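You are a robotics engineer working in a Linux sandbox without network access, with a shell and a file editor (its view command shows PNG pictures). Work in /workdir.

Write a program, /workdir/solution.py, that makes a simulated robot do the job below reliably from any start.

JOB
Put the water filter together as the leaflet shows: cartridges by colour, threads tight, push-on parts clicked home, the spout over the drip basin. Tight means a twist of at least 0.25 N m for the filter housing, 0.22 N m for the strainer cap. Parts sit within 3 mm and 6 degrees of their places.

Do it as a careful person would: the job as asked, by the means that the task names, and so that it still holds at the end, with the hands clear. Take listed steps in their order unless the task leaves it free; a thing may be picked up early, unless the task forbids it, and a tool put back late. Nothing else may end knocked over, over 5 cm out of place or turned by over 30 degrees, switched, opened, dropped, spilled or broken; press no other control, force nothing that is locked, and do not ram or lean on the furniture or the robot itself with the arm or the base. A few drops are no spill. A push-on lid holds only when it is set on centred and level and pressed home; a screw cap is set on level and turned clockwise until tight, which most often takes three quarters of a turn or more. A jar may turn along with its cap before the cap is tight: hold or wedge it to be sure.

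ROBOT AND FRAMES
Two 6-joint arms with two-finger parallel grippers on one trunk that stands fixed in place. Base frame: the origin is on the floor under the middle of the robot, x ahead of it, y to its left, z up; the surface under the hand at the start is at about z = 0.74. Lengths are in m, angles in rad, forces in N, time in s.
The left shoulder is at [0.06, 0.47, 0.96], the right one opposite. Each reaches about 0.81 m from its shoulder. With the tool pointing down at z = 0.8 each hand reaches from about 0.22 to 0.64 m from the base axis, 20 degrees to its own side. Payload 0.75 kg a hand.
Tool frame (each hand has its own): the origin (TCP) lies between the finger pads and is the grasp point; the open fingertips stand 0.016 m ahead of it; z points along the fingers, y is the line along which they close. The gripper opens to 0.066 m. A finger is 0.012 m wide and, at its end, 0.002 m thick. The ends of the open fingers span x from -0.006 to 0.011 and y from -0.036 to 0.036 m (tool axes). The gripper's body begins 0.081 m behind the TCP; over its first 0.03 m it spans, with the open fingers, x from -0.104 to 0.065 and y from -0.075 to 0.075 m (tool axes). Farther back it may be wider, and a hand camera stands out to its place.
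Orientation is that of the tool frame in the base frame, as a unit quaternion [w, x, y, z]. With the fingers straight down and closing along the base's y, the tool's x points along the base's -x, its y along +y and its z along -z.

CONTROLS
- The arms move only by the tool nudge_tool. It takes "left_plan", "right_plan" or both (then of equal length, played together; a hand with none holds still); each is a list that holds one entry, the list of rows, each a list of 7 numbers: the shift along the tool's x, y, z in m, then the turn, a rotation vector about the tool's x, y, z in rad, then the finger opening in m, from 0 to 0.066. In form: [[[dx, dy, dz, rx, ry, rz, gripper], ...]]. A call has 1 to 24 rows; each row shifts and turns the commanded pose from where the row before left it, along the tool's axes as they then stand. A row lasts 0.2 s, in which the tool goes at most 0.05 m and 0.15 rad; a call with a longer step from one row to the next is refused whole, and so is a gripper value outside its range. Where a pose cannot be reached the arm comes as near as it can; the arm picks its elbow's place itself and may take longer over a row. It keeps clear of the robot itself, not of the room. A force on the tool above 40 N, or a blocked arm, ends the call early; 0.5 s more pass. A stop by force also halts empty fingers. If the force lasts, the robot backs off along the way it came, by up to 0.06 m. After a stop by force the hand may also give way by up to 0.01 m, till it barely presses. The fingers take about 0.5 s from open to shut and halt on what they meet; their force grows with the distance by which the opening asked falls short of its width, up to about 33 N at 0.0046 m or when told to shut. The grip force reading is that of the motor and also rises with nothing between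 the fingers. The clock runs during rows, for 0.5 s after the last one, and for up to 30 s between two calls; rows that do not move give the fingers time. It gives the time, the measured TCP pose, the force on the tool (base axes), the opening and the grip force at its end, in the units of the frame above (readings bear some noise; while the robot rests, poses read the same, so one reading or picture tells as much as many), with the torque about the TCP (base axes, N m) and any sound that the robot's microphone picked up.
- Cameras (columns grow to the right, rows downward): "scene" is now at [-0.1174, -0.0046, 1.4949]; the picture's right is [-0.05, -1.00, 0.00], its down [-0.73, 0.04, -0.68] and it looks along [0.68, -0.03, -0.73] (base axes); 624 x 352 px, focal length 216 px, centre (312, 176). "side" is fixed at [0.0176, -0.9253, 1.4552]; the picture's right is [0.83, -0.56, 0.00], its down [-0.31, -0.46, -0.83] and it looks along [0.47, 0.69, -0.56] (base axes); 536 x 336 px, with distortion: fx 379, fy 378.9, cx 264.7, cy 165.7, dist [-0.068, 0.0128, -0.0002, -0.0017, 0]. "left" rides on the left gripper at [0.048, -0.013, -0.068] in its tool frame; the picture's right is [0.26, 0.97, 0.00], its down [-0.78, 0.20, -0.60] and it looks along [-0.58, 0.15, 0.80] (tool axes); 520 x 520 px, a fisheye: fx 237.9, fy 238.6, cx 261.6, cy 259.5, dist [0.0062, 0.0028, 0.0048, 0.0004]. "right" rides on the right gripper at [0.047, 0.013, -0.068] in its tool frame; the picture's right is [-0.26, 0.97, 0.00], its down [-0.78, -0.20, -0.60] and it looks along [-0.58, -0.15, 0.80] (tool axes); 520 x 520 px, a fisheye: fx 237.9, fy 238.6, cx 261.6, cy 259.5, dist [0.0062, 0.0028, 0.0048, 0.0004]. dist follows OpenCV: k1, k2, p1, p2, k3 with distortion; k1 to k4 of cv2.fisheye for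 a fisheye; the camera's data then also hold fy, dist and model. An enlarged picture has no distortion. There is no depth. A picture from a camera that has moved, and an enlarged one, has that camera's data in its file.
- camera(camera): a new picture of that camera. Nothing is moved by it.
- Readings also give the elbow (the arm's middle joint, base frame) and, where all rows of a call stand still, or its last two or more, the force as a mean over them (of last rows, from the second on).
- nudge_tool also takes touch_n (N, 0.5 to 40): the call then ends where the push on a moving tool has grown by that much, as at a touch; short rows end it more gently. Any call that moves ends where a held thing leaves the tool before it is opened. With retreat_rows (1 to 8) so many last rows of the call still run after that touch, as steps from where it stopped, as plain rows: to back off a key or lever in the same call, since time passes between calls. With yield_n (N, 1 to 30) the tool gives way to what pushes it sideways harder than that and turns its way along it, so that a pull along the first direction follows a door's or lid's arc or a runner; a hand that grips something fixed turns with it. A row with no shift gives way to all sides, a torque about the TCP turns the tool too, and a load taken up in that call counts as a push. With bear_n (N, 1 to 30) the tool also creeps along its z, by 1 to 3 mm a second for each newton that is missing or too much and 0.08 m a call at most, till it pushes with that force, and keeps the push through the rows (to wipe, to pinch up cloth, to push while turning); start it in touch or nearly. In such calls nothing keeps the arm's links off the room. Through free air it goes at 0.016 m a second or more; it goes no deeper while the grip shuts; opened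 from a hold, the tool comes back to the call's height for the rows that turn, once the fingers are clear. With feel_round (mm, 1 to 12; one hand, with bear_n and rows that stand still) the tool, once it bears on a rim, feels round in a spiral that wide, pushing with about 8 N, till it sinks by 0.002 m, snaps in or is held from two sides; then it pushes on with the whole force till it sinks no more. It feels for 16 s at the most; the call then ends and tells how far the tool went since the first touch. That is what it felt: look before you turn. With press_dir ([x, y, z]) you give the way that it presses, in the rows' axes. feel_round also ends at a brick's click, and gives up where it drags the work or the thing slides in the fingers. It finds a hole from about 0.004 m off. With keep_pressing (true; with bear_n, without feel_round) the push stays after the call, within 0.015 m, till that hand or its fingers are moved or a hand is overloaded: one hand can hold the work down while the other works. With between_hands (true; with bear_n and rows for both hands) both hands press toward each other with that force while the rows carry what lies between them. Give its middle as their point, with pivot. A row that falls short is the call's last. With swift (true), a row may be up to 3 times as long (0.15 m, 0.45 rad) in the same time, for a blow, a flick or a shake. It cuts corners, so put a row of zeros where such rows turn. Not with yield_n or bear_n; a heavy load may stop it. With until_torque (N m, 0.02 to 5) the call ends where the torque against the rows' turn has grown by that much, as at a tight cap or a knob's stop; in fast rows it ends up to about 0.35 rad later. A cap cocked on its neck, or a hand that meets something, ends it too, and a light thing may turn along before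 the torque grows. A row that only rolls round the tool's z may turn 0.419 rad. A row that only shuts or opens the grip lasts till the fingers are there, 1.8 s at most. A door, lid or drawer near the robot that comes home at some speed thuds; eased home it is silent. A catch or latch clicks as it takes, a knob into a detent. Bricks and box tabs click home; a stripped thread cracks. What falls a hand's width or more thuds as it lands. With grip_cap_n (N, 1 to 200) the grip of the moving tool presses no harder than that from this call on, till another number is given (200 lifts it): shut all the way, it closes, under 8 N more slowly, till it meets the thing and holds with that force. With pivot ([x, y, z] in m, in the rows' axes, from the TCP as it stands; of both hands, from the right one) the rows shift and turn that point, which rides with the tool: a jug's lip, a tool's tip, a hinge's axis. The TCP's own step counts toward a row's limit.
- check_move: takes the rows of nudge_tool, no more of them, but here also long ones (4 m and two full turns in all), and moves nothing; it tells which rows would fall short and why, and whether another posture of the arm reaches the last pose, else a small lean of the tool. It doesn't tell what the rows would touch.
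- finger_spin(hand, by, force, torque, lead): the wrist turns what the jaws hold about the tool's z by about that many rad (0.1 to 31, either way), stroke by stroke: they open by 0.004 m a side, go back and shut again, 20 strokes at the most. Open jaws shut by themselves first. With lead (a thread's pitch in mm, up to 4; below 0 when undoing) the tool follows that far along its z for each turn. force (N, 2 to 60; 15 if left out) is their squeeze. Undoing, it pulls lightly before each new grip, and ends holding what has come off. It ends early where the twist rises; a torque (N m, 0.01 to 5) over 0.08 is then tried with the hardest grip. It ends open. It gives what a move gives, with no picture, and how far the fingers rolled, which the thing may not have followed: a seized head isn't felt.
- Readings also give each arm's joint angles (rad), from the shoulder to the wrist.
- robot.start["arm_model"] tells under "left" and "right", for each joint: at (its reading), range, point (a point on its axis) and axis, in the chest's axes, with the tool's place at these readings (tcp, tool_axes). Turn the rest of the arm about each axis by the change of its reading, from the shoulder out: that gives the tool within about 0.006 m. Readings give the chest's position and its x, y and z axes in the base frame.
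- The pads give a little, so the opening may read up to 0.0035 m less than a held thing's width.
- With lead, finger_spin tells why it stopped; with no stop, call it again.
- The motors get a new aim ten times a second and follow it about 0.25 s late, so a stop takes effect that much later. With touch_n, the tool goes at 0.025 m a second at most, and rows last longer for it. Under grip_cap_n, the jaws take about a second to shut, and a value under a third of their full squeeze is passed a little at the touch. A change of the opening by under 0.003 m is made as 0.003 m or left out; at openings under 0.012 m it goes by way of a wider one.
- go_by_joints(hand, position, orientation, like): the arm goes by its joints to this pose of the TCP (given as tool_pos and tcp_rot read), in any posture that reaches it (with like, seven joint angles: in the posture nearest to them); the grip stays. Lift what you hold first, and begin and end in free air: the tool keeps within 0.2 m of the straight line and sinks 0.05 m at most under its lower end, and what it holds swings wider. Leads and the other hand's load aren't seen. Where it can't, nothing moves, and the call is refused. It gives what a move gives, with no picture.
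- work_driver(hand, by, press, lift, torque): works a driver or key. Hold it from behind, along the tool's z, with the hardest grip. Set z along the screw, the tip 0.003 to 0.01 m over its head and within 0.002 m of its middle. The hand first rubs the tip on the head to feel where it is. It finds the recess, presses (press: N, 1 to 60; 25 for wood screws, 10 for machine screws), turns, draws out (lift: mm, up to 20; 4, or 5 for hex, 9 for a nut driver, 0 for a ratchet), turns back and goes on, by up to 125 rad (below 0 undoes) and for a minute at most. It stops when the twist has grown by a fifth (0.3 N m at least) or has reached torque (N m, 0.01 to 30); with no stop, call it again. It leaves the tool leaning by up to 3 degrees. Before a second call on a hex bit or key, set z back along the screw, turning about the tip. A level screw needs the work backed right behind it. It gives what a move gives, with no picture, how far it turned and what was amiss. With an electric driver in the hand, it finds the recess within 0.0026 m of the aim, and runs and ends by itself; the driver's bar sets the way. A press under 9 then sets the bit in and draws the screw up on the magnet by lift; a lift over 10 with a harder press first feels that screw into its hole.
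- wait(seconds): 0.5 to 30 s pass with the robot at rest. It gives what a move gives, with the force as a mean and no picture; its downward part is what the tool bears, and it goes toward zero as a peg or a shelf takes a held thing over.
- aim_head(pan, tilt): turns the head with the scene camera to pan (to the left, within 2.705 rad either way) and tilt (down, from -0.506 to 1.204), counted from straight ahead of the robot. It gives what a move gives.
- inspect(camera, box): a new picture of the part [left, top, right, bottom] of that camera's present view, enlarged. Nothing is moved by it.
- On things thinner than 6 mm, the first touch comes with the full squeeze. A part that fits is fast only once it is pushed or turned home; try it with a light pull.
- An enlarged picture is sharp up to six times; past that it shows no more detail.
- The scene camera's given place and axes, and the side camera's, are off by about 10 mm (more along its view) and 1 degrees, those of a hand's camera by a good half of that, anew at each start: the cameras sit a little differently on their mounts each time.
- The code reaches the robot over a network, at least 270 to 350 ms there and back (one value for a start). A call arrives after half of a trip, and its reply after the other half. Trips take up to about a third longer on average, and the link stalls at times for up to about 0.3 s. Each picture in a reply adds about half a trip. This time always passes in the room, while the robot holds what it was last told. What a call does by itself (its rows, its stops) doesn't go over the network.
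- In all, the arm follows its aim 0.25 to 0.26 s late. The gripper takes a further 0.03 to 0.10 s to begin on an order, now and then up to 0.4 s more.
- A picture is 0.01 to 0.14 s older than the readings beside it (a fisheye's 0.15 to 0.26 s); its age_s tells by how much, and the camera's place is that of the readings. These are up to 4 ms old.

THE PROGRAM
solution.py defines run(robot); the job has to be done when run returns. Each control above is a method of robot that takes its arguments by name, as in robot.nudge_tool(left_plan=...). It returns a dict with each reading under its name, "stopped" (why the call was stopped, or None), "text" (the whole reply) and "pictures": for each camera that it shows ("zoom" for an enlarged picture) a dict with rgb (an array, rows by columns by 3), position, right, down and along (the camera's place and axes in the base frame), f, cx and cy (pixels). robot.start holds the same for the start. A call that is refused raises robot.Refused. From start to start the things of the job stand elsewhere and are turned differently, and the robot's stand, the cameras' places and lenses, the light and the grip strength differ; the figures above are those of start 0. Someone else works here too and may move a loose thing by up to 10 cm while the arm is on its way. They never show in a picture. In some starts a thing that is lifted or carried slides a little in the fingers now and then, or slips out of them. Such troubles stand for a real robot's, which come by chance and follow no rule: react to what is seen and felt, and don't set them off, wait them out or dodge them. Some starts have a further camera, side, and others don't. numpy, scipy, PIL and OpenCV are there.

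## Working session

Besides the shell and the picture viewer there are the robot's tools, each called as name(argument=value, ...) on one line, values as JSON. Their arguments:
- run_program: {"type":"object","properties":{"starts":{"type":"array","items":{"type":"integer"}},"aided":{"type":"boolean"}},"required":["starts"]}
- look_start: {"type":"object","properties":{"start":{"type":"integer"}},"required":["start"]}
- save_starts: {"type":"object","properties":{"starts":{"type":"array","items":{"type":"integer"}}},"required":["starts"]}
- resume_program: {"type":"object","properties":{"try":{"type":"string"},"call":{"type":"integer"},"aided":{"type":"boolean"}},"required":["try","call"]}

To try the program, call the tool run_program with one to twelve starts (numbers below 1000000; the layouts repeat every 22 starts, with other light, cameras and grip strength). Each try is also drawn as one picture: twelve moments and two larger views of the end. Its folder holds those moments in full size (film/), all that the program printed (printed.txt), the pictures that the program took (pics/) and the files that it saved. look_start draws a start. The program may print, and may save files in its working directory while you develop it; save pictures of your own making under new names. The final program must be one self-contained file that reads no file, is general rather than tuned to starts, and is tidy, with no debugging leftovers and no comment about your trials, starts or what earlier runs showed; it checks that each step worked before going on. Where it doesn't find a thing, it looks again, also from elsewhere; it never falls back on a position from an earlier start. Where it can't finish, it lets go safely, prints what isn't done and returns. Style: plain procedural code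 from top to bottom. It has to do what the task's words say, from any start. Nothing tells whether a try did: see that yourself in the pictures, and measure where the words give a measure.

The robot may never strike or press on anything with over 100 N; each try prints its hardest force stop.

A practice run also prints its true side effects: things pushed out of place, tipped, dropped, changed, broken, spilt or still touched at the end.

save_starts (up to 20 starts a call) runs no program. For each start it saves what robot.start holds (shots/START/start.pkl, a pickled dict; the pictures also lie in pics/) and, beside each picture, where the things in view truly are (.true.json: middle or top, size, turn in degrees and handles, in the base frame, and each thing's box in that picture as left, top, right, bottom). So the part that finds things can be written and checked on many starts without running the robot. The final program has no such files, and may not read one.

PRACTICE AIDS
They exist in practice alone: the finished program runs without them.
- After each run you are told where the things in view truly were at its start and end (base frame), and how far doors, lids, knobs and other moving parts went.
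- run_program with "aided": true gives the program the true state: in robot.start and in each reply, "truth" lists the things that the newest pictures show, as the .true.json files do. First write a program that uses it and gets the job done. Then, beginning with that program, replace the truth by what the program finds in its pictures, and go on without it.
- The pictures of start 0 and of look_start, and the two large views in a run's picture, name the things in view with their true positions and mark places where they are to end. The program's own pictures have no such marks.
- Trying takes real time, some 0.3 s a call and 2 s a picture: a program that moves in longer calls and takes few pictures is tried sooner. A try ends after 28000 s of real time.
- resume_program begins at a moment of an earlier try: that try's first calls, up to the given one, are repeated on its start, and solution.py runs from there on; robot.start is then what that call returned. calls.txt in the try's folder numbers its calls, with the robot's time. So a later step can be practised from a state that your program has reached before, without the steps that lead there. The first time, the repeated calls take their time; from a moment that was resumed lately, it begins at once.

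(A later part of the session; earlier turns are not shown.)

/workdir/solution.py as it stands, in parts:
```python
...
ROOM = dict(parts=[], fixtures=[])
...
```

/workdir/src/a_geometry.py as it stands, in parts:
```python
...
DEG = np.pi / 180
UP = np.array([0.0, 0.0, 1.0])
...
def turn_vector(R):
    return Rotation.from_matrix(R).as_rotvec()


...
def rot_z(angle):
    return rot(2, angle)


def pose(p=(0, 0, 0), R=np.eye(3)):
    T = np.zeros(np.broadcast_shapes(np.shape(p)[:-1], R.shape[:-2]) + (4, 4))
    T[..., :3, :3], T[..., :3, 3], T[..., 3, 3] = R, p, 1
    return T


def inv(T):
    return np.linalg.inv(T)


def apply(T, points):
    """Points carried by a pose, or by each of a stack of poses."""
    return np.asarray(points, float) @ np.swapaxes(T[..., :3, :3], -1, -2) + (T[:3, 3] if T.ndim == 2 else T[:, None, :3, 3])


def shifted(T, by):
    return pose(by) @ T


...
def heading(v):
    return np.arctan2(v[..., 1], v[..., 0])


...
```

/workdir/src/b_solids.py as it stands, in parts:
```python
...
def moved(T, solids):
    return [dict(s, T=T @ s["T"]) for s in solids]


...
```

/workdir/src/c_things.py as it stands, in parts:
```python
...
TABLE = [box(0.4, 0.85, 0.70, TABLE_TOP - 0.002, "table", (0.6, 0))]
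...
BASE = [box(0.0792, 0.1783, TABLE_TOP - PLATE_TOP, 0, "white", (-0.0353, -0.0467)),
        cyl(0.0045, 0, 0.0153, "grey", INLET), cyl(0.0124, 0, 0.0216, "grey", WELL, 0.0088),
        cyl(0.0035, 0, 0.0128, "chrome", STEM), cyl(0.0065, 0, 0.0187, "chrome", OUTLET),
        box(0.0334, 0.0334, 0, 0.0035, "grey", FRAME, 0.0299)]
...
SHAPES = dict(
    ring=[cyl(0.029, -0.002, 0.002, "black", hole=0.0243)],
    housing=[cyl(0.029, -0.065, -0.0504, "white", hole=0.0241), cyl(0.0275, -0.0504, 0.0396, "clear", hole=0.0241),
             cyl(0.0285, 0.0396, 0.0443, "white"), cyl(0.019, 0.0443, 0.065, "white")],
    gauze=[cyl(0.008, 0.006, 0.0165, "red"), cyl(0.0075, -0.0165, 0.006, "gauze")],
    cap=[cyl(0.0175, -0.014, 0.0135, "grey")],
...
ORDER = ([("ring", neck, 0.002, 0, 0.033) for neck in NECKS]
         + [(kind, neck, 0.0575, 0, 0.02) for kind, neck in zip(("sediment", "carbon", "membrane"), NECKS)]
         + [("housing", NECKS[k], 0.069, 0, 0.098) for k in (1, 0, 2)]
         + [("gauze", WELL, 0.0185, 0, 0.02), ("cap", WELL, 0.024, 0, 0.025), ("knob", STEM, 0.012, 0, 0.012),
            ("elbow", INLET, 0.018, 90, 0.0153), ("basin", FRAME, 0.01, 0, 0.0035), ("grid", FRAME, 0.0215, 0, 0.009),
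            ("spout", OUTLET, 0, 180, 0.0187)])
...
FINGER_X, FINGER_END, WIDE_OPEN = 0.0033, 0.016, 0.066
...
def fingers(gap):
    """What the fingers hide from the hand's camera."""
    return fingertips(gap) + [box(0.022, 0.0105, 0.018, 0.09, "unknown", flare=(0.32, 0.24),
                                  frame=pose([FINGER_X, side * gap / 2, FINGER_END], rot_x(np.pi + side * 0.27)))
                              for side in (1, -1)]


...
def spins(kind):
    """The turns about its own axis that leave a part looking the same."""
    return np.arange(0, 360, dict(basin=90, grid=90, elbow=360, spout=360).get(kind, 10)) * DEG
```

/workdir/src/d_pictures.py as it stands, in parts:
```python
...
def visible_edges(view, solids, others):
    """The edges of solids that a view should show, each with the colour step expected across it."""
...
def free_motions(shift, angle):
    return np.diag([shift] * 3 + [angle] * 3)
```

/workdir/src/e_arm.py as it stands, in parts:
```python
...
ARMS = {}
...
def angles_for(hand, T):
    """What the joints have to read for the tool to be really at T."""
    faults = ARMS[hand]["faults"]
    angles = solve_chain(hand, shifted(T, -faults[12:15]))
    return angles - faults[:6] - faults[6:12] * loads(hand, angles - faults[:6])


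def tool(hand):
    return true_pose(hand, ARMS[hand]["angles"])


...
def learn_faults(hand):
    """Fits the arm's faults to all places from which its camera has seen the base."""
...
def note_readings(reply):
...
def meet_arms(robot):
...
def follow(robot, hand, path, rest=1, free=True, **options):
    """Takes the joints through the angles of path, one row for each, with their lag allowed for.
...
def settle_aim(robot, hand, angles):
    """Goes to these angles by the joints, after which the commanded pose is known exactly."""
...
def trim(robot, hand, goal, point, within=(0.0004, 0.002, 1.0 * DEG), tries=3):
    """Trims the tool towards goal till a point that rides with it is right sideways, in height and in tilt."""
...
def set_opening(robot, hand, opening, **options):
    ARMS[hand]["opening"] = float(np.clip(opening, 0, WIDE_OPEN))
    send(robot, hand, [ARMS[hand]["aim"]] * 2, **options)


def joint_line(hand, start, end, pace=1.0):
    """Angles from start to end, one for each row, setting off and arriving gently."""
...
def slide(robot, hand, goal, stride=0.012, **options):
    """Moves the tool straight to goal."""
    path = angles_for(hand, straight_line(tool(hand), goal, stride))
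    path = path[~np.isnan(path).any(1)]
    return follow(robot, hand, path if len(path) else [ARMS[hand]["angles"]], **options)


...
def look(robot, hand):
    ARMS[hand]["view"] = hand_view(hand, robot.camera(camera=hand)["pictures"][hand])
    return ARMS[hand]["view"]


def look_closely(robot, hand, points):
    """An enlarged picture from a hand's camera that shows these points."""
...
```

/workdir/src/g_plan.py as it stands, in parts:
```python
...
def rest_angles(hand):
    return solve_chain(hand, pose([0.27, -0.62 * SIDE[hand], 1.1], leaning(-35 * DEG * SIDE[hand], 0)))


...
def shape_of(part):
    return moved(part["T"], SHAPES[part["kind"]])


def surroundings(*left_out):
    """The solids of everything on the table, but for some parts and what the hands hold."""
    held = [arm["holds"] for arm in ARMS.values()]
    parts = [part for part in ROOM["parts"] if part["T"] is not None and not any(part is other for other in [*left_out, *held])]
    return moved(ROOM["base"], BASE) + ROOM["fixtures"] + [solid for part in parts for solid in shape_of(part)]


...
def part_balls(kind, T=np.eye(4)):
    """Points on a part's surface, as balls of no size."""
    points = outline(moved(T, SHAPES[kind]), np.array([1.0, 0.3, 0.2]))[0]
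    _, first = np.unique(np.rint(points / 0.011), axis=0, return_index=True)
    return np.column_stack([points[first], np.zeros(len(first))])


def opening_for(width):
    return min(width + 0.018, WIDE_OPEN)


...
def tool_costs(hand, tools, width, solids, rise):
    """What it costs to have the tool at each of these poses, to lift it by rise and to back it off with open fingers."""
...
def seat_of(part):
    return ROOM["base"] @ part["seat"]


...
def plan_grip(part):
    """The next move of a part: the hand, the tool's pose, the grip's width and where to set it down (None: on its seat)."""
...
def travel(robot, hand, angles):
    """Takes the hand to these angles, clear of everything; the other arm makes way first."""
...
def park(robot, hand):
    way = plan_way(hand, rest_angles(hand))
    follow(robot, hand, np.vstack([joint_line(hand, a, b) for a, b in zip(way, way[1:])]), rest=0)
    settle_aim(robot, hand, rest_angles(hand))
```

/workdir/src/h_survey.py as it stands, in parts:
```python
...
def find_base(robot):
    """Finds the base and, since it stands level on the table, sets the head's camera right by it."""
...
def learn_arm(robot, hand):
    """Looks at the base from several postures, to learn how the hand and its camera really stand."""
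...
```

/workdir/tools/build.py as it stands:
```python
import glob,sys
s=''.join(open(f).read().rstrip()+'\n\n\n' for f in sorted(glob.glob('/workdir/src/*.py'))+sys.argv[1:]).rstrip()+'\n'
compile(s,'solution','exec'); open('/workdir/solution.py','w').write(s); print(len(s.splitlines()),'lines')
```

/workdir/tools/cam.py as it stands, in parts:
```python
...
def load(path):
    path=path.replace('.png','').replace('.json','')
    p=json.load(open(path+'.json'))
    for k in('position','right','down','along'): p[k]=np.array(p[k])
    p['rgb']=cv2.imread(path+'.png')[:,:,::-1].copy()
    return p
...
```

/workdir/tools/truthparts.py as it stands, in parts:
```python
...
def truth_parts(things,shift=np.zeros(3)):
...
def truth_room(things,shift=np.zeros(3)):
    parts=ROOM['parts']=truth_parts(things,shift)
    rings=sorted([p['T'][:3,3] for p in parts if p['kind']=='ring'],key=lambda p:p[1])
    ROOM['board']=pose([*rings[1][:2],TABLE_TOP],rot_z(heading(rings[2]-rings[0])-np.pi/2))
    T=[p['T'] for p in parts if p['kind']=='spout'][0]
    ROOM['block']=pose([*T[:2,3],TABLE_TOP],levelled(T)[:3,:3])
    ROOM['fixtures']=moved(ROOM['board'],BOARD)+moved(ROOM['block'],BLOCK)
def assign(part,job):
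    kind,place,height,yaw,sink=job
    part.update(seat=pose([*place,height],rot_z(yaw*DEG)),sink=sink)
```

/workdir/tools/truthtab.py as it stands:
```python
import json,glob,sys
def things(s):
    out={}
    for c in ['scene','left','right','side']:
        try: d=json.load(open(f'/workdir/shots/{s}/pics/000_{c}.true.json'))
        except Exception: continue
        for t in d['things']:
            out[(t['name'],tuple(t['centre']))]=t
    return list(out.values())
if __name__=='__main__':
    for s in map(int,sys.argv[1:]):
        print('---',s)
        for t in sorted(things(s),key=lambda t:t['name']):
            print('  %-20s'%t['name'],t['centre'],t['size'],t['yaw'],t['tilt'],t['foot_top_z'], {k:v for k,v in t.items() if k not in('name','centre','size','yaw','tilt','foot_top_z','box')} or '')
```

```bash
cd /workdir && cat > src/i_handling.py <<'E'
# ---------------------------------------------------------------- taking parts and setting them down

SQUEEZE = dict(ring=2, gauze=10)


def hidden_by(hand, view, *left_out):
    """All that a hand's picture shows besides some parts: the table, the other things and the fingers."""
    return TABLE + surroundings(*left_out) + moved(view["tool"], fingers(ARMS[hand]["gap"]))


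def fit_part(views, part, T, others, freedom, reach):
    motion, share, count, _ = fit(views, moved(T, SHAPES[part["kind"]]), others, T[:3, 3], freedom, reach)
    return motion @ T, share * min(count / 30, 1)


def locate(robot, hand, part, doubt=0.006):
    """Finds exactly where a part rests, from where the hand is. False if it is not about where it was."""
    tilt = 0.05 if part["kind"] == "spout" else 0.01
    wide = look(robot, hand)
    others = hidden_by(hand, wide, part)
    T, share = fit_part([wide], part, part["T"], others, np.diag([doubt, doubt, 0.002, tilt, tilt, 20 * doubt]), 24)
    if share > 0.3 and part["kind"] not in ("housing", "spout"):
        close = look_closely(robot, hand, part_balls(part["kind"], T)[:, :3])
        T, share = fit_part([close], part, T, others, np.diag([0.002, 0.002, 0.001, tilt, tilt, 0.05]), 12)
    if share > 0.35:
        part["T"] = T
    return share > 0.35


def see_grip(hand, views, doubt=0.002):
    """Finds how the held part really lies in the fingers."""
    arm = ARMS[hand]
    at = views[0]["tool"]
    freedom = np.diag([doubt, 0.0007, doubt, 0.015, 25 * doubt, 0.015]) @ np.kron(np.eye(2), at[:3, :3].T)
    middle = apply(at, [FINGER_X, 0, 0.008])
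    T = at @ arm["grip"]
    motion, share, count, _ = fit(views, moved(T, SHAPES[arm["holds"]["kind"]]), hidden_by(hand, views[0]), middle, freedom, 20)
    if share > 0.3:
        arm["grip"] = inv(at) @ motion @ T
    return share > 0.3


def best_pose(hand, part, T, grip, width, rise):
    """The tool's pose for a grip on a part at T, at the part's best spin; None if no spin will do."""
    tools = T @ pose(R=rot_z(spins(part["kind"]))) @ inv(grip)
    cost = tool_costs(hand, tools, width, surroundings(part), rise)
    return tools[cost.argmin()] if np.isfinite(cost.min()) else None


def take(robot, hand, part, at, width):
    """Grips a part with the tool at a pose, corrected by a look from near by, and lifts it."""
    arm = ARMS[hand]
    grip = inv(at) @ part["T"]
    arm["opening"] = WIDE_OPEN
    travel(robot, hand, angles_for(hand, at @ pose([0, 0, -BACK_OFF])))
    if not locate(robot, hand, part):
        return False
    at = part["T"] @ inv(grip)
    arm["opening"] = opening_for(width)
    slide(robot, hand, at @ pose([0, 0, -0.03]))
    slide(robot, hand, at, 0.008)
    trim(robot, hand, at, np.array([0, 0, 0.01]), (0.001, 0.0012, 1.5 * DEG))
    grip = inv(tool(hand)) @ part["T"]
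    set_opening(robot, hand, 0, grip_cap_n=SQUEEZE.get(part["kind"], 200))
    arm.update(holds=part, grip=shifted(grip, [0, (inv(at) @ part["T"] - grip)[1, 3], 0]), width=width)
    slide(robot, hand, shifted(tool(hand), LIFT * UP), 0.008)
    return True


def let_go(robot, hand):
    """Opens the fingers and backs off the way they came."""
    arm = ARMS[hand]
    arm["holds"]["T"] = tool(hand) @ arm["grip"]
    set_opening(robot, hand, opening_for(arm["width"]))
    arm["holds"] = None
    slide(robot, hand, tool(hand) @ pose([0, 0, -BACK_OFF]))


def see_base(hand, views):
    """Where the base stands as this hand sees it from where it is."""
    arm = ARMS[hand]
    at = views[0]["tool"]
    others = TABLE + moved(at, fingers(arm["gap"])) + [solid for part in ROOM["parts"] if part["done"] for solid in shape_of(part)]
    if arm["holds"] is not None:
        others += moved(at @ arm["grip"], SHAPES[arm["holds"]["kind"]])
    motion, share, _, _ = fit(views, moved(ROOM["base"], BASE), others, at[:3, 3], free_motions(0.003, 0.01), 16)
    return motion @ ROOM["base"] if share > 0.4 else None
E
cat > exp/devlog.py <<'E'
# ---- development only: logging
import pickle, time, os
np.set_printoptions(precision=4, suppress=True, linewidth=220)
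CALLS = []
LOG = open('log.txt', 'w', buffering=1)
def say(*a): print(*a, file=LOG)
class Logged:
    def __init__(self, robot):
        self.robot, self.start, self.Refused, self.n, self.clock = robot, robot.start, robot.Refused, 0, 0
        self.truth = robot.start.get('truth')
    def __getattr__(self, name):
        f = getattr(self.robot, name)
        def call(**kw):
            r = f(**kw); self.n += 1
            if r.get('truth') is not None: self.truth = r['truth']
            if 'clock' in r: self.clock = r['clock']
            CALLS.append(dict(n=self.n, name=name, kw=kw, reply={k: v for k, v in r.items() if k != 'pictures'}, aim={h: ARMS[h].get('aim') for h in ARMS}, way={h: ARMS[h]['way'].copy() for h in ARMS}))
            odd = [l for l in r.get('text', '').split('\n') if not l.startswith(('left_', 'right_', 'clock', 'chest', 'head'))]
            if r.get('stopped') or 'sound' in r.get('text', '').lower() or any(k in kw for k in ('bear_n', 'until_torque')):
                say('   [%d]' % self.n, name, {k: v for k, v in kw.items() if 'plan' not in k}, '|', ' / '.join(odd))
            return r
        return call
def dump(name='calls.pkl', what=None):
    pickle.dump(CALLS if what is None else what, open(name, 'wb'))
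def overlay(view, solids, others=(), scale=1, gain=1.3, img=None, col=(0, 255, 0)):
    im = cv2.resize(np.uint8(np.clip(view['image'] * gain, 0, 255)), None, fx=scale, fy=scale, interpolation=cv2.INTER_CUBIC) if img is None else img
    e = visible_edges(view, solids, list(others))
    for p in e['pixels']:
        q = (p + 0.5) * scale - 0.5
        cv2.circle(im, (int(round(q[0] * 16)), int(round(q[1] * 16))), 12, col, -1, cv2.LINE_AA, 4)
    return im
FITS = []
_fit = fit
def fit(views, solids, others, centre, freedom, reach=12, rounds=3):
    r = _fit(views, solids, others, centre, freedom, reach, rounds)
    if DEV.get('fits'):
        n = DEV['robot'].n; k = len(FITS)
        FITS.append(dict(n=n, views=[dict(v, image=np.uint8(v['image'] + 0.5), fits=None) for v in views], solids=solids, others=others, centre=centre, freedom=freedom, reach=reach, result=r))
        say('     fit %d call %d: %d solids share %.2f n %.0f' % (k, n, len(solids), r[1], r[2]), 'move', mm(apply(r[0], centre) - centre), np.round(turn_vector(r[0][:3, :3]) / DEG, 1))
    return r
DEV = {}
def mm(v): return np.round(np.asarray(v) * 1e3, 1)
def checkpoint(robot, tag):
    dump('ck_%d.pkl' % robot.n, (ARMS, ROOM, robot.n, DEV.get('shift'))); say('== checkpoint', robot.n, tag, 'clock', robot.clock)
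def restore(robot, path):
    arms, room, robot.n, DEV['shift'] = pickle.load(open(path, 'rb')); ARMS.update(arms); ROOM.update(room)
def finish():
    dump(); dump('fits.pkl', FITS)
E
cat tools/truthparts.py >> exp/devlog.py
cat >> exp/devlog.py <<'E'
def true_of(robot, kind, T):
    c = [p['T'] for p in truth_parts(robot.truth, DEV['shift']) if p['kind'] == kind]
    return min(c, key=lambda X: np.linalg.norm(X[:3, 3] - T[:3, 3])) if c else None
def tell(robot, tag, kind, T):
    X = true_of(robot, kind, T); B = inv(ROOM['base'])
    tilt = lambda T: np.round((B @ T)[:2, 2] / DEG, 1)
    say('   %-10s est' % tag, mm((B @ T)[:3, 3]), tilt(T), 'true', *((mm((B @ X)[:3, 3]), 'tilt %.0f' % (np.arccos(X[2, 2]) / DEG), 'yaw %.0f' % (heading((B @ X)[:3, 0]) / DEG), 'diff', mm(T[:3, 3] - X[:3, 3])) if X is not None else ('unseen',)))
def state(robot, hand, tag):
    arm = ARMS[hand]; T = inv(ROOM['base']) @ tool(hand) @ (arm['grip'] if arm['holds'] is not None else np.eye(4))
    say('   %-10s [%d] at' % (tag, robot.n), mm(T[:3, 3]), np.round(T[:2, 2] / DEG, 1), 'gap %.1f' % (arm['gap'] * 1e3), 'F', arm['wrench'][:3], 'M', arm['wrench'][3:])
def begin(robot):
    meet_arms(robot)
    for h in ARMS:
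        follow(robot, h, joint_line(h, ARMS[h]['angles'], rest_angles(h)), rest=0); settle_aim(robot, h, rest_angles(h))
    say('base', find_base(robot), ROOM['base'][:3, 3], heading(ROOM['base'][:3, 0]) / DEG)
    things = robot.truth
    for h in ARMS:
        ok = learn_arm(robot, h); arm = ARMS[h]
        say(h, ok, len(arm['sightings']), 'rms', np.round(learn_faults(h).std(0), 1), 'off', np.round(arm['faults'][:6] / DEG, 1), 'stand', mm(arm['faults'][12:15]))
        park(robot, h)
    DEV['shift'] = (ARMS['left']['faults'][12:15] + ARMS['right']['faults'][12:15]) / 2 * [1, 1, 0]
    truth_room(things, DEV['shift']); say('parts', len(ROOM['parts']))
    checkpoint(robot, 'calibrated')
E
cat > exp/e3.py <<'E'
def press_dir(hand): return (tool(hand)[:3, :3].T @ -UP).tolist()
def still(robot, hand, rows, **options):
    reply = robot.nudge_tool(**{hand + '_plan': [[[0, 0, 0, 0, 0, 0, ARMS[hand]['opening']]] * rows]}, **options)
    note_readings(reply); return reply
def resync(robot, hand):
    settle_aim(robot, hand, ARMS[hand]['angles'].copy())
def do_part(robot, part):
    kind = part['kind']
    for k in range(3):
        plan = plan_grip(part)
        if plan is None: say('no plan'); return
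        hand, at, width, place = plan; arm = ARMS[hand]
        say(kind, hand, 'width', width, 'lean %.0f' % (np.arccos(-at[2, 2]) / DEG), 'via', None if place is None else place[:3, 3])
        if not take(robot, hand, part, at, width): say('not found'); return
        tell(robot, 'located', kind, part['T']); state(robot, hand, 'lifted')
        close = lambda: look_closely(robot, hand, part_balls(kind, tool(hand) @ arm['grip'])[:, :3])
        see_grip(hand, [look(robot, hand), close()]); tell(robot, 'held', kind, tool(hand) @ arm['grip'])
        if place is None: break
        goal = best_pose(hand, part, place, arm['grip'], width, LIFT)
        if goal is None: say('no pose'); return
        travel(robot, hand, angles_for(hand, shifted(goal, LIFT * UP)))
        see_grip(hand, [look(robot, hand)]); tell(robot, 'over', kind, tool(hand) @ arm['grip'])
        goal = best_pose(hand, part, place, arm['grip'], width, LIFT)
        slide(robot, hand, shifted(goal, 0.006 * UP)); state(robot, hand, 'near')
        slide(robot, hand, shifted(goal, -0.003 * UP), 0.003, free=False); state(robot, hand, 'down')
        let_go(robot, hand); locate(robot, hand, part, 0.003); tell(robot, 'set down', kind, part['T'])
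    rise = part['sink'] + 0.012
    goal = best_pose(hand, part, seat_of(part), arm['grip'], width, rise)
    if goal is None: say('no pose'); return
    travel(robot, hand, angles_for(hand, shifted(goal, rise * UP)))
    aim = goal @ arm['grip']
    for h in (rise, part['sink'] + 0.004):
        views = [look(robot, hand), look_closely(robot, hand, np.vstack([part_balls(kind, tool(hand) @ arm['grip'])[:, :3], part_balls(kind, seat_of(part))[:, :3]]))]
        see_grip(hand, views, 0.001); base = see_base(hand, views)
        tell(robot, 'hover', kind, tool(hand) @ arm['grip'])
        seat = (ROOM['base'] if base is None else base) @ inv(ROOM['base']) @ aim
        say('   seat seen off', mm(seat[:3, 3] - aim[:3, 3]))
        goal = seat @ inv(arm['grip']); foot = apply(arm['grip'], part_balls(kind)[:, 2].min() * UP)
        slide(robot, hand, shifted(goal, (part['sink'] + 0.004) * UP), 0.004)
        say('   trim', mm(trim(robot, hand, shifted(goal, (part['sink'] + 0.004) * UP), foot)))
    checkpoint(robot, 'hover ' + kind)
    for h in np.append(np.arange(part['sink'], 0.001, -max(0.004, part['sink'] / 5)), [0, -0.004]):
        r = slide(robot, hand, shifted(goal, h * UP), 0.003, free=False); state(robot, hand, 'h %.1f' % (h * 1e3))
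        if r['stopped'] or (tool(hand) @ inv(goal))[2, 3] > h + 0.009: break
    look(robot, hand); tell(robot, 'down', kind, tool(hand) @ arm['grip'])
    if kind in ('sediment', 'carbon', 'membrane', 'knob', 'elbow', 'spout', 'gauze', 'basin', 'grid'):
        still(robot, hand, 3, bear_n=25 if kind not in ('gauze', 'basin', 'grid') else 8, feel_round=3, press_dir=press_dir(hand)); state(robot, hand, 'pressed')
        look(robot, hand); tell(robot, 'pressed', kind, tool(hand) @ arm['grip'])
    checkpoint(robot, 'down ' + kind)
    let_go(robot, hand); resync(robot, hand)
    locate(robot, hand, part, 0.003); tell(robot, 'end', kind, part['T']); part['done'] = True
def run(robot):
    robot = DEV['robot'] = Logged(robot)
    try:
        begin(robot); DEV['fits'] = True
        y = ROOM['board'][:2, 3] - DEV['shift'][:2]
        jobs = {0: [1, 2, 0], 1: [3, 9, 10, 11], 2: [4, 6], 3: [13, 14, 12], 8: [15, 11]}[min(LAY, key=lambda k: np.linalg.norm(LAY[k] - y))]
        for j in jobs:
            c = [p for p in ROOM['parts'] if p['kind'] == ORDER[j][0] and not p['done']]
            if not c: continue
            assign(c[0], ORDER[j]); do_part(robot, c[0]); checkpoint(robot, 'done')
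    finally:
        finish()
E
python3 - <<'E'
import sys; sys.path.insert(0,'/workdir/tools')
from truthtab import things
import numpy as np
L={s:sorted([t['centre'] for t in things(s) if t['name']=='seal ring'],key=lambda c:c[1])[1][:2] for s in (0,1,2,3,8)}
print(L); open('/workdir/exp/e3.py','a').write('LAY={k:np.array(v) for k,v in %r.items()}\n'%L)
E
python3 tools/build.py exp/devlog.py exp/e3.py
```

```text
{0: [0.362, -0.344], 1: [0.46, -0.386], 2: [0.475, -0.438], 3: [0.43, -0.346], 8: [0.406, -0.381]}
1362 lines
```

run_program(starts=[0,1,2,3,8], aided=true)

```text
start 0: the program ran to its end; ended at 245 s after 139 calls; force stops 0; side effects: none; picture: runs/012_start0/film.png
truly, at the start (base frame, m): seal ring middle [0.36, -0.266, 0.759], turned -89.0 degrees; sediment cartridge middle [0.466, 0.286, 0.784], turned -164.0 degrees; seal ring middle [0.362, -0.344, 0.759], turned -89.0 degrees; carbon cartridge middle [0.547, 0.435, 0.784], turned -25.0 degrees; seal ring middle [0.363, -0.422, 0.759], turned -89.0 degrees; membrane cartridge middle [0.427, 0.216, 0.784], turned 93.0 degrees; gauze strainer middle [0.359, -0.028, 0.756], turned 110.0 degrees; drip basin middle [0.522, -0.328, 0.75], turned 51.0 degrees; drip grid middle [0.55, -0.577, 0.75], turned -49.0 degrees; filter housing middle [0.668, 0.228, 0.769], turned 2.0 degrees; filter housing middle [0.801, 0.436, 0.769], turned 69.0 degrees; filter housing middle [0.375, 0.097, 0.769], turned -141.0 degrees; strainer cap middle [0.384, 0.298, 0.754], turned 160.0 degrees; inlet elbow middle [0.557, 0.224, 0.75], turned -24.0 degrees; tap knob middle [0.69, -0.135, 0.751], turned 136.0 degrees; swan-neck spout middle [0.672, -0.402, 0.835], turned -2.0 degrees
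truly, at the end (base frame, m): seal ring middle [0.558, -0.021, 0.776], turned -16.0 degrees; sediment cartridge middle [0.466, 0.286, 0.784], turned -164.0 degrees; seal ring middle [0.559, -0.106, 0.776], turned -12.0 degrees; carbon cartridge middle [0.547, 0.435, 0.784], turned -25.0 degrees; seal ring middle [0.273, -0.081, 0.742], turned -41.0 degrees; membrane cartridge middle [0.427, 0.216, 0.784], turned 93.0 degrees; gauze strainer middle [0.359, -0.028, 0.756], turned 110.0 degrees; drip basin middle [0.522, -0.328, 0.75], turned 51.0 degrees; drip grid middle [0.55, -0.577, 0.75], turned -49.0 degrees; filter housing middle [0.668, 0.228, 0.769], turned 2.0 degrees; filter housing middle [0.801, 0.436, 0.769], turned 69.0 degrees; filter housing middle [0.375, 0.097, 0.769], turned -141.0 degrees; strainer cap middle [0.384, 0.298, 0.754], turned 160.0 degrees; inlet elbow middle [0.557, 0.224, 0.75], turned -24.0 degrees; tap knob middle [0.69, -0.135, 0.751], turned 136.0 degrees; swan-neck spout middle [0.672, -0.402, 0.835], turned -2.0 degrees

start 1: the program ran to its end; ended at 305 s after 160 calls; force stops 0; side effects: none; picture: runs/012_start1/film.png
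truly, at the start (base frame, m): seal ring middle [0.459, -0.308, 0.759], turned -89.0 degrees; sediment cartridge middle [0.624, 0.27, 0.784], turned 176.0 degrees; seal ring middle [0.46, -0.386, 0.759], turned -89.0 degrees; carbon cartridge middle [0.519, 0.363, 0.784], turned 113.0 degrees; seal ring middle [0.461, -0.464, 0.759], turned -89.0 degrees; membrane cartridge middle [0.549, 0.167, 0.784], turned -169.0 degrees; gauze strainer middle [0.558, 0.26, 0.756], turned 71.0 degrees; drip basin middle [0.588, -0.352, 0.75], turned -87.0 degrees; drip grid middle [0.267, -0.248, 0.75], turned 167.0 degrees; filter housing middle [0.282, 0.119, 0.769], turned 99.0 degrees; filter housing middle [0.714, 0.446, 0.769], turned -141.0 degrees; filter housing middle [0.271, 0.303, 0.769], turned -76.0 degrees; strainer cap middle [0.309, -0.012, 0.754], turned -65.0 degrees; inlet elbow middle [0.677, 0.178, 0.75], turned 99.0 degrees; tap knob middle [0.57, -0.464, 0.751], turned 28.0 degrees; swan-neck spout middle [0.705, -0.397, 0.835], turned -15.0 degrees
truly, at the end (base frame, m): seal ring middle [0.459, -0.308, 0.759], turned -89.0 degrees; sediment cartridge middle [0.559, 0.066, 0.833], turned 159.0 degrees; seal ring middle [0.46, -0.386, 0.759], turned -89.0 degrees; carbon cartridge middle [0.519, 0.363, 0.784], turned 113.0 degrees; seal ring middle [0.461, -0.464, 0.759], turned -89.0 degrees; membrane cartridge middle [0.549, 0.167, 0.784], turned -169.0 degrees; gauze strainer middle [0.558, 0.26, 0.756], turned 71.0 degrees; drip basin middle [0.588, -0.352, 0.75], turned -87.0 degrees; drip grid middle [0.267, -0.248, 0.75], turned 167.0 degrees; filter housing middle [0.282, 0.119, 0.769], turned 99.0 degrees; filter housing middle [0.714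, 0.446, 0.769], turned -141.0 degrees; filter housing middle [0.271, 0.303, 0.769], turned -76.0 degrees; strainer cap middle [0.473, 0.005, 0.803], turned -102.0 degrees; inlet elbow middle [0.677, 0.178, 0.75], turned 99.0 degrees; tap knob middle [0.473, -0.105, 0.786], turned 67.0 degrees; swan-neck spout middle [0.705, -0.397, 0.835], turned -15.0 degrees

start 2: the program ran to its end; ended at 234 s after 121 calls; force stops 1, the hardest at 40 N; side effects: none; picture: runs/012_start2/film.png
truly, at the start (base frame, m): seal ring middle [0.466, -0.36, 0.759], turned -83.0 degrees; sediment cartridge middle [0.461, 0.169, 0.784], turned -165.0 degrees; seal ring middle [0.475, -0.438, 0.759], turned -83.0 degrees; carbon cartridge middle [0.615, 0.352, 0.784], turned -97.0 degrees; seal ring middle [0.484, -0.515, 0.759], turned -83.0 degrees; membrane cartridge middle [0.625, 0.15, 0.784], turned -110.0 degrees; gauze strainer middle [0.471, 0.23, 0.756], turned -125.0 degrees; drip basin middle [0.601, -0.4, 0.75], turned -106.0 degrees; drip grid middle [0.48, -0.678, 0.75], turned 153.0 degrees; filter housing middle [0.751, 0.396, 0.769], turned 178.0 degrees; filter housing middle [0.299, 0.174, 0.769], turned -35.0 degrees; filter housing middle [0.727, 0.275, 0.769], turned -53.0 degrees; strainer cap middle [0.39, 0.044, 0.754], turned 128.0 degrees; inlet elbow middle [0.719, 0.178, 0.75], turned 98.0 degrees; tap knob middle [0.32, -0.372, 0.751], turned 108.0 degrees; swan-neck spout middle [0.698, -0.408, 0.835], turned -2.0 degrees
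truly, at the end (base frame, m): seal ring middle [0.466, -0.36, 0.759], turned -83.0 degrees; sediment cartridge middle [0.461, 0.169, 0.784], turned -165.0 degrees; seal ring middle [0.475, -0.438, 0.759], turned -83.0 degrees; carbon cartridge middle [0.56, -0.07, 0.833], turned 151.0 degrees; seal ring middle [0.484, -0.515, 0.759], turned -83.0 degrees; membrane cartridge middle [0.625, 0.15, 0.784], turned -110.0 degrees; drip basin middle [0.601, -0.4, 0.75], turned -106.0 degrees; drip grid middle [0.48, -0.678, 0.75], turned 153.0 degrees; filter housing middle [0.566, -0.073, 0.854], turned 119.0 degrees; filter housing middle [0.299, 0.174, 0.769], turned -35.0 degrees; filter housing middle [0.727, 0.275, 0.769], turned -53.0 degrees; strainer cap middle [0.39, 0.044, 0.754], turned 128.0 degrees; inlet elbow middle [0.719, 0.178, 0.75], turned 98.0 degrees; tap knob middle [0.32, -0.372, 0.751], turned 108.0 degrees; swan-neck spout middle [0.698, -0.408, 0.835], turned -2.0 degrees; water filter base middle [0.525, -0.117, 0.774], turned -90.0 degrees

start 3: the program ran to its end; ended at 306 s after 151 calls; force stops 0; side effects: none; picture: runs/012_start3/film.png
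truly, at the start (base frame, m): seal ring middle [0.411, -0.27, 0.759], turned -76.0 degrees; sediment cartridge middle [0.55, 0.274, 0.784], turned 157.0 degrees; seal ring middle [0.43, -0.346, 0.759], turned -76.0 degrees; carbon cartridge middle [0.625, 0.35, 0.784], turned -113.0 degrees; seal ring middle [0.448, -0.422, 0.759], turned -76.0 degrees; membrane cartridge middle [0.439, 0.263, 0.784], turned -28.0 degrees; gauze strainer middle [0.516, 0.335, 0.756], turned -102.0 degrees; drip basin middle [0.593, -0.346, 0.75], turned -97.0 degrees; drip grid middle [0.592, -0.249, 0.75], turned -71.0 degrees; filter housing middle [0.334, 0.231, 0.769], turned -104.0 degrees; filter housing middle [0.489, 0.454, 0.769], turned -82.0 degrees; filter housing middle [0.396, 0.402, 0.769], turned -107.0 degrees; strainer cap middle [0.389, -0.059, 0.754], turned 96.0 degrees; inlet elbow middle [0.685, 0.413, 0.75], turned -56.0 degrees; tap knob middle [0.734, -0.447, 0.751], turned 155.0 degrees; swan-neck spout middle [0.689, -0.336, 0.835], turned 9.0 degrees
truly, at the end (base frame, m): seal ring middle [0.411, -0.27, 0.759], turned -76.0 degrees; sediment cartridge middle [0.55, 0.274, 0.784], turned 157.0 degrees; seal ring middle [0.43, -0.346, 0.759], turned -76.0 degrees; carbon cartridge middle [0.625, 0.35, 0.784], turned -113.0 degrees; seal ring middle [0.448, -0.422, 0.759], turned -76.0 degrees; membrane cartridge middle [0.439, 0.263, 0.784], turned -28.0 degrees; gauze strainer middle [0.516, 0.335, 0.756], turned -102.0 degrees; drip basin middle [0.49, -0.149, 0.784], turned -180.0 degrees; drip grid middle [0.491, -0.149, 0.8], turned -90.0 degrees; filter housing middle [0.334, 0.231, 0.769], turned -104.0 degrees; filter housing middle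 [0.489, 0.454, 0.769], turned -82.0 degrees; filter housing middle [0.396, 0.402, 0.769], turned -107.0 degrees; strainer cap middle [0.389, -0.059, 0.754], turned 96.0 degrees; inlet elbow middle [0.327, 0.028, 0.75], turned -99.0 degrees; tap knob middle [0.734, -0.447, 0.751], turned 155.0 degrees; swan-neck spout middle [0.689, -0.336, 0.835], turned 9.0 degrees

start 8: the program ran to its end; ended at 214 s after 99 calls; force stops 0; side effects: none; picture: runs/012_start8/film.png
truly, at the start (base frame, m): seal ring middle [0.438, -0.31, 0.759], turned -114.0 degrees; sediment cartridge middle [0.574, 0.299, 0.784], turned -91.0 degrees; seal ring middle [0.406, -0.381, 0.759], turned -114.0 degrees; carbon cartridge middle [0.463, 0.459, 0.784], turned 112.0 degrees; seal ring middle [0.374, -0.452, 0.759], turned -114.0 degrees; membrane cartridge middle [0.575, 0.241, 0.784], turned 107.0 degrees; gauze strainer middle [0.336, 0.219, 0.756], turned -169.0 degrees; drip basin middle [0.556, -0.279, 0.75], turned -82.0 degrees; drip grid middle [0.755, -0.499, 0.75], turned 84.0 degrees; filter housing middle [0.667, 0.164, 0.769], turned 89.0 degrees; filter housing middle [0.653, 0.478, 0.769], turned 127.0 degrees; filter housing middle [0.557, 0.404, 0.769], turned -61.0 degrees; strainer cap middle [0.505, 0.235, 0.754], turned 78.0 degrees; inlet elbow middle [0.394, 0.331, 0.75], turned -79.0 degrees; tap knob middle [0.292, -0.059, 0.751], turned -2.0 degrees; swan-neck spout middle [0.67, -0.359, 0.835], turned 4.0 degrees
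truly, at the end (base frame, m): seal ring middle [0.438, -0.31, 0.759], turned -114.0 degrees; sediment cartridge middle [0.574, 0.299, 0.784], turned -91.0 degrees; seal ring middle [0.406, -0.381, 0.759], turned -114.0 degrees; carbon cartridge middle [0.463, 0.459, 0.784], turned 112.0 degrees; seal ring middle [0.374, -0.452, 0.759], turned -114.0 degrees; membrane cartridge middle [0.575, 0.241, 0.784], turned 107.0 degrees; gauze strainer middle [0.336, 0.219, 0.756], turned -169.0 degrees; drip basin middle [0.556, -0.279, 0.75], turned -82.0 degrees; drip grid middle [0.755, -0.499, 0.75], turned 84.0 degrees; filter housing middle [0.667, 0.164, 0.769], turned 89.0 degrees; filter housing middle [0.653, 0.478, 0.769], turned 127.0 degrees; filter housing middle [0.557, 0.404, 0.769], turned -61.0 degrees; strainer cap middle [0.505, 0.235, 0.754], turned 78.0 degrees; inlet elbow middle [0.394, 0.331, 0.75], turned -79.0 degrees; tap knob middle [0.473, -0.055, 0.785], turned -21.0 degrees; swan-neck spout middle [0.61, -0.326, 0.84], turned -76.0 degrees
```

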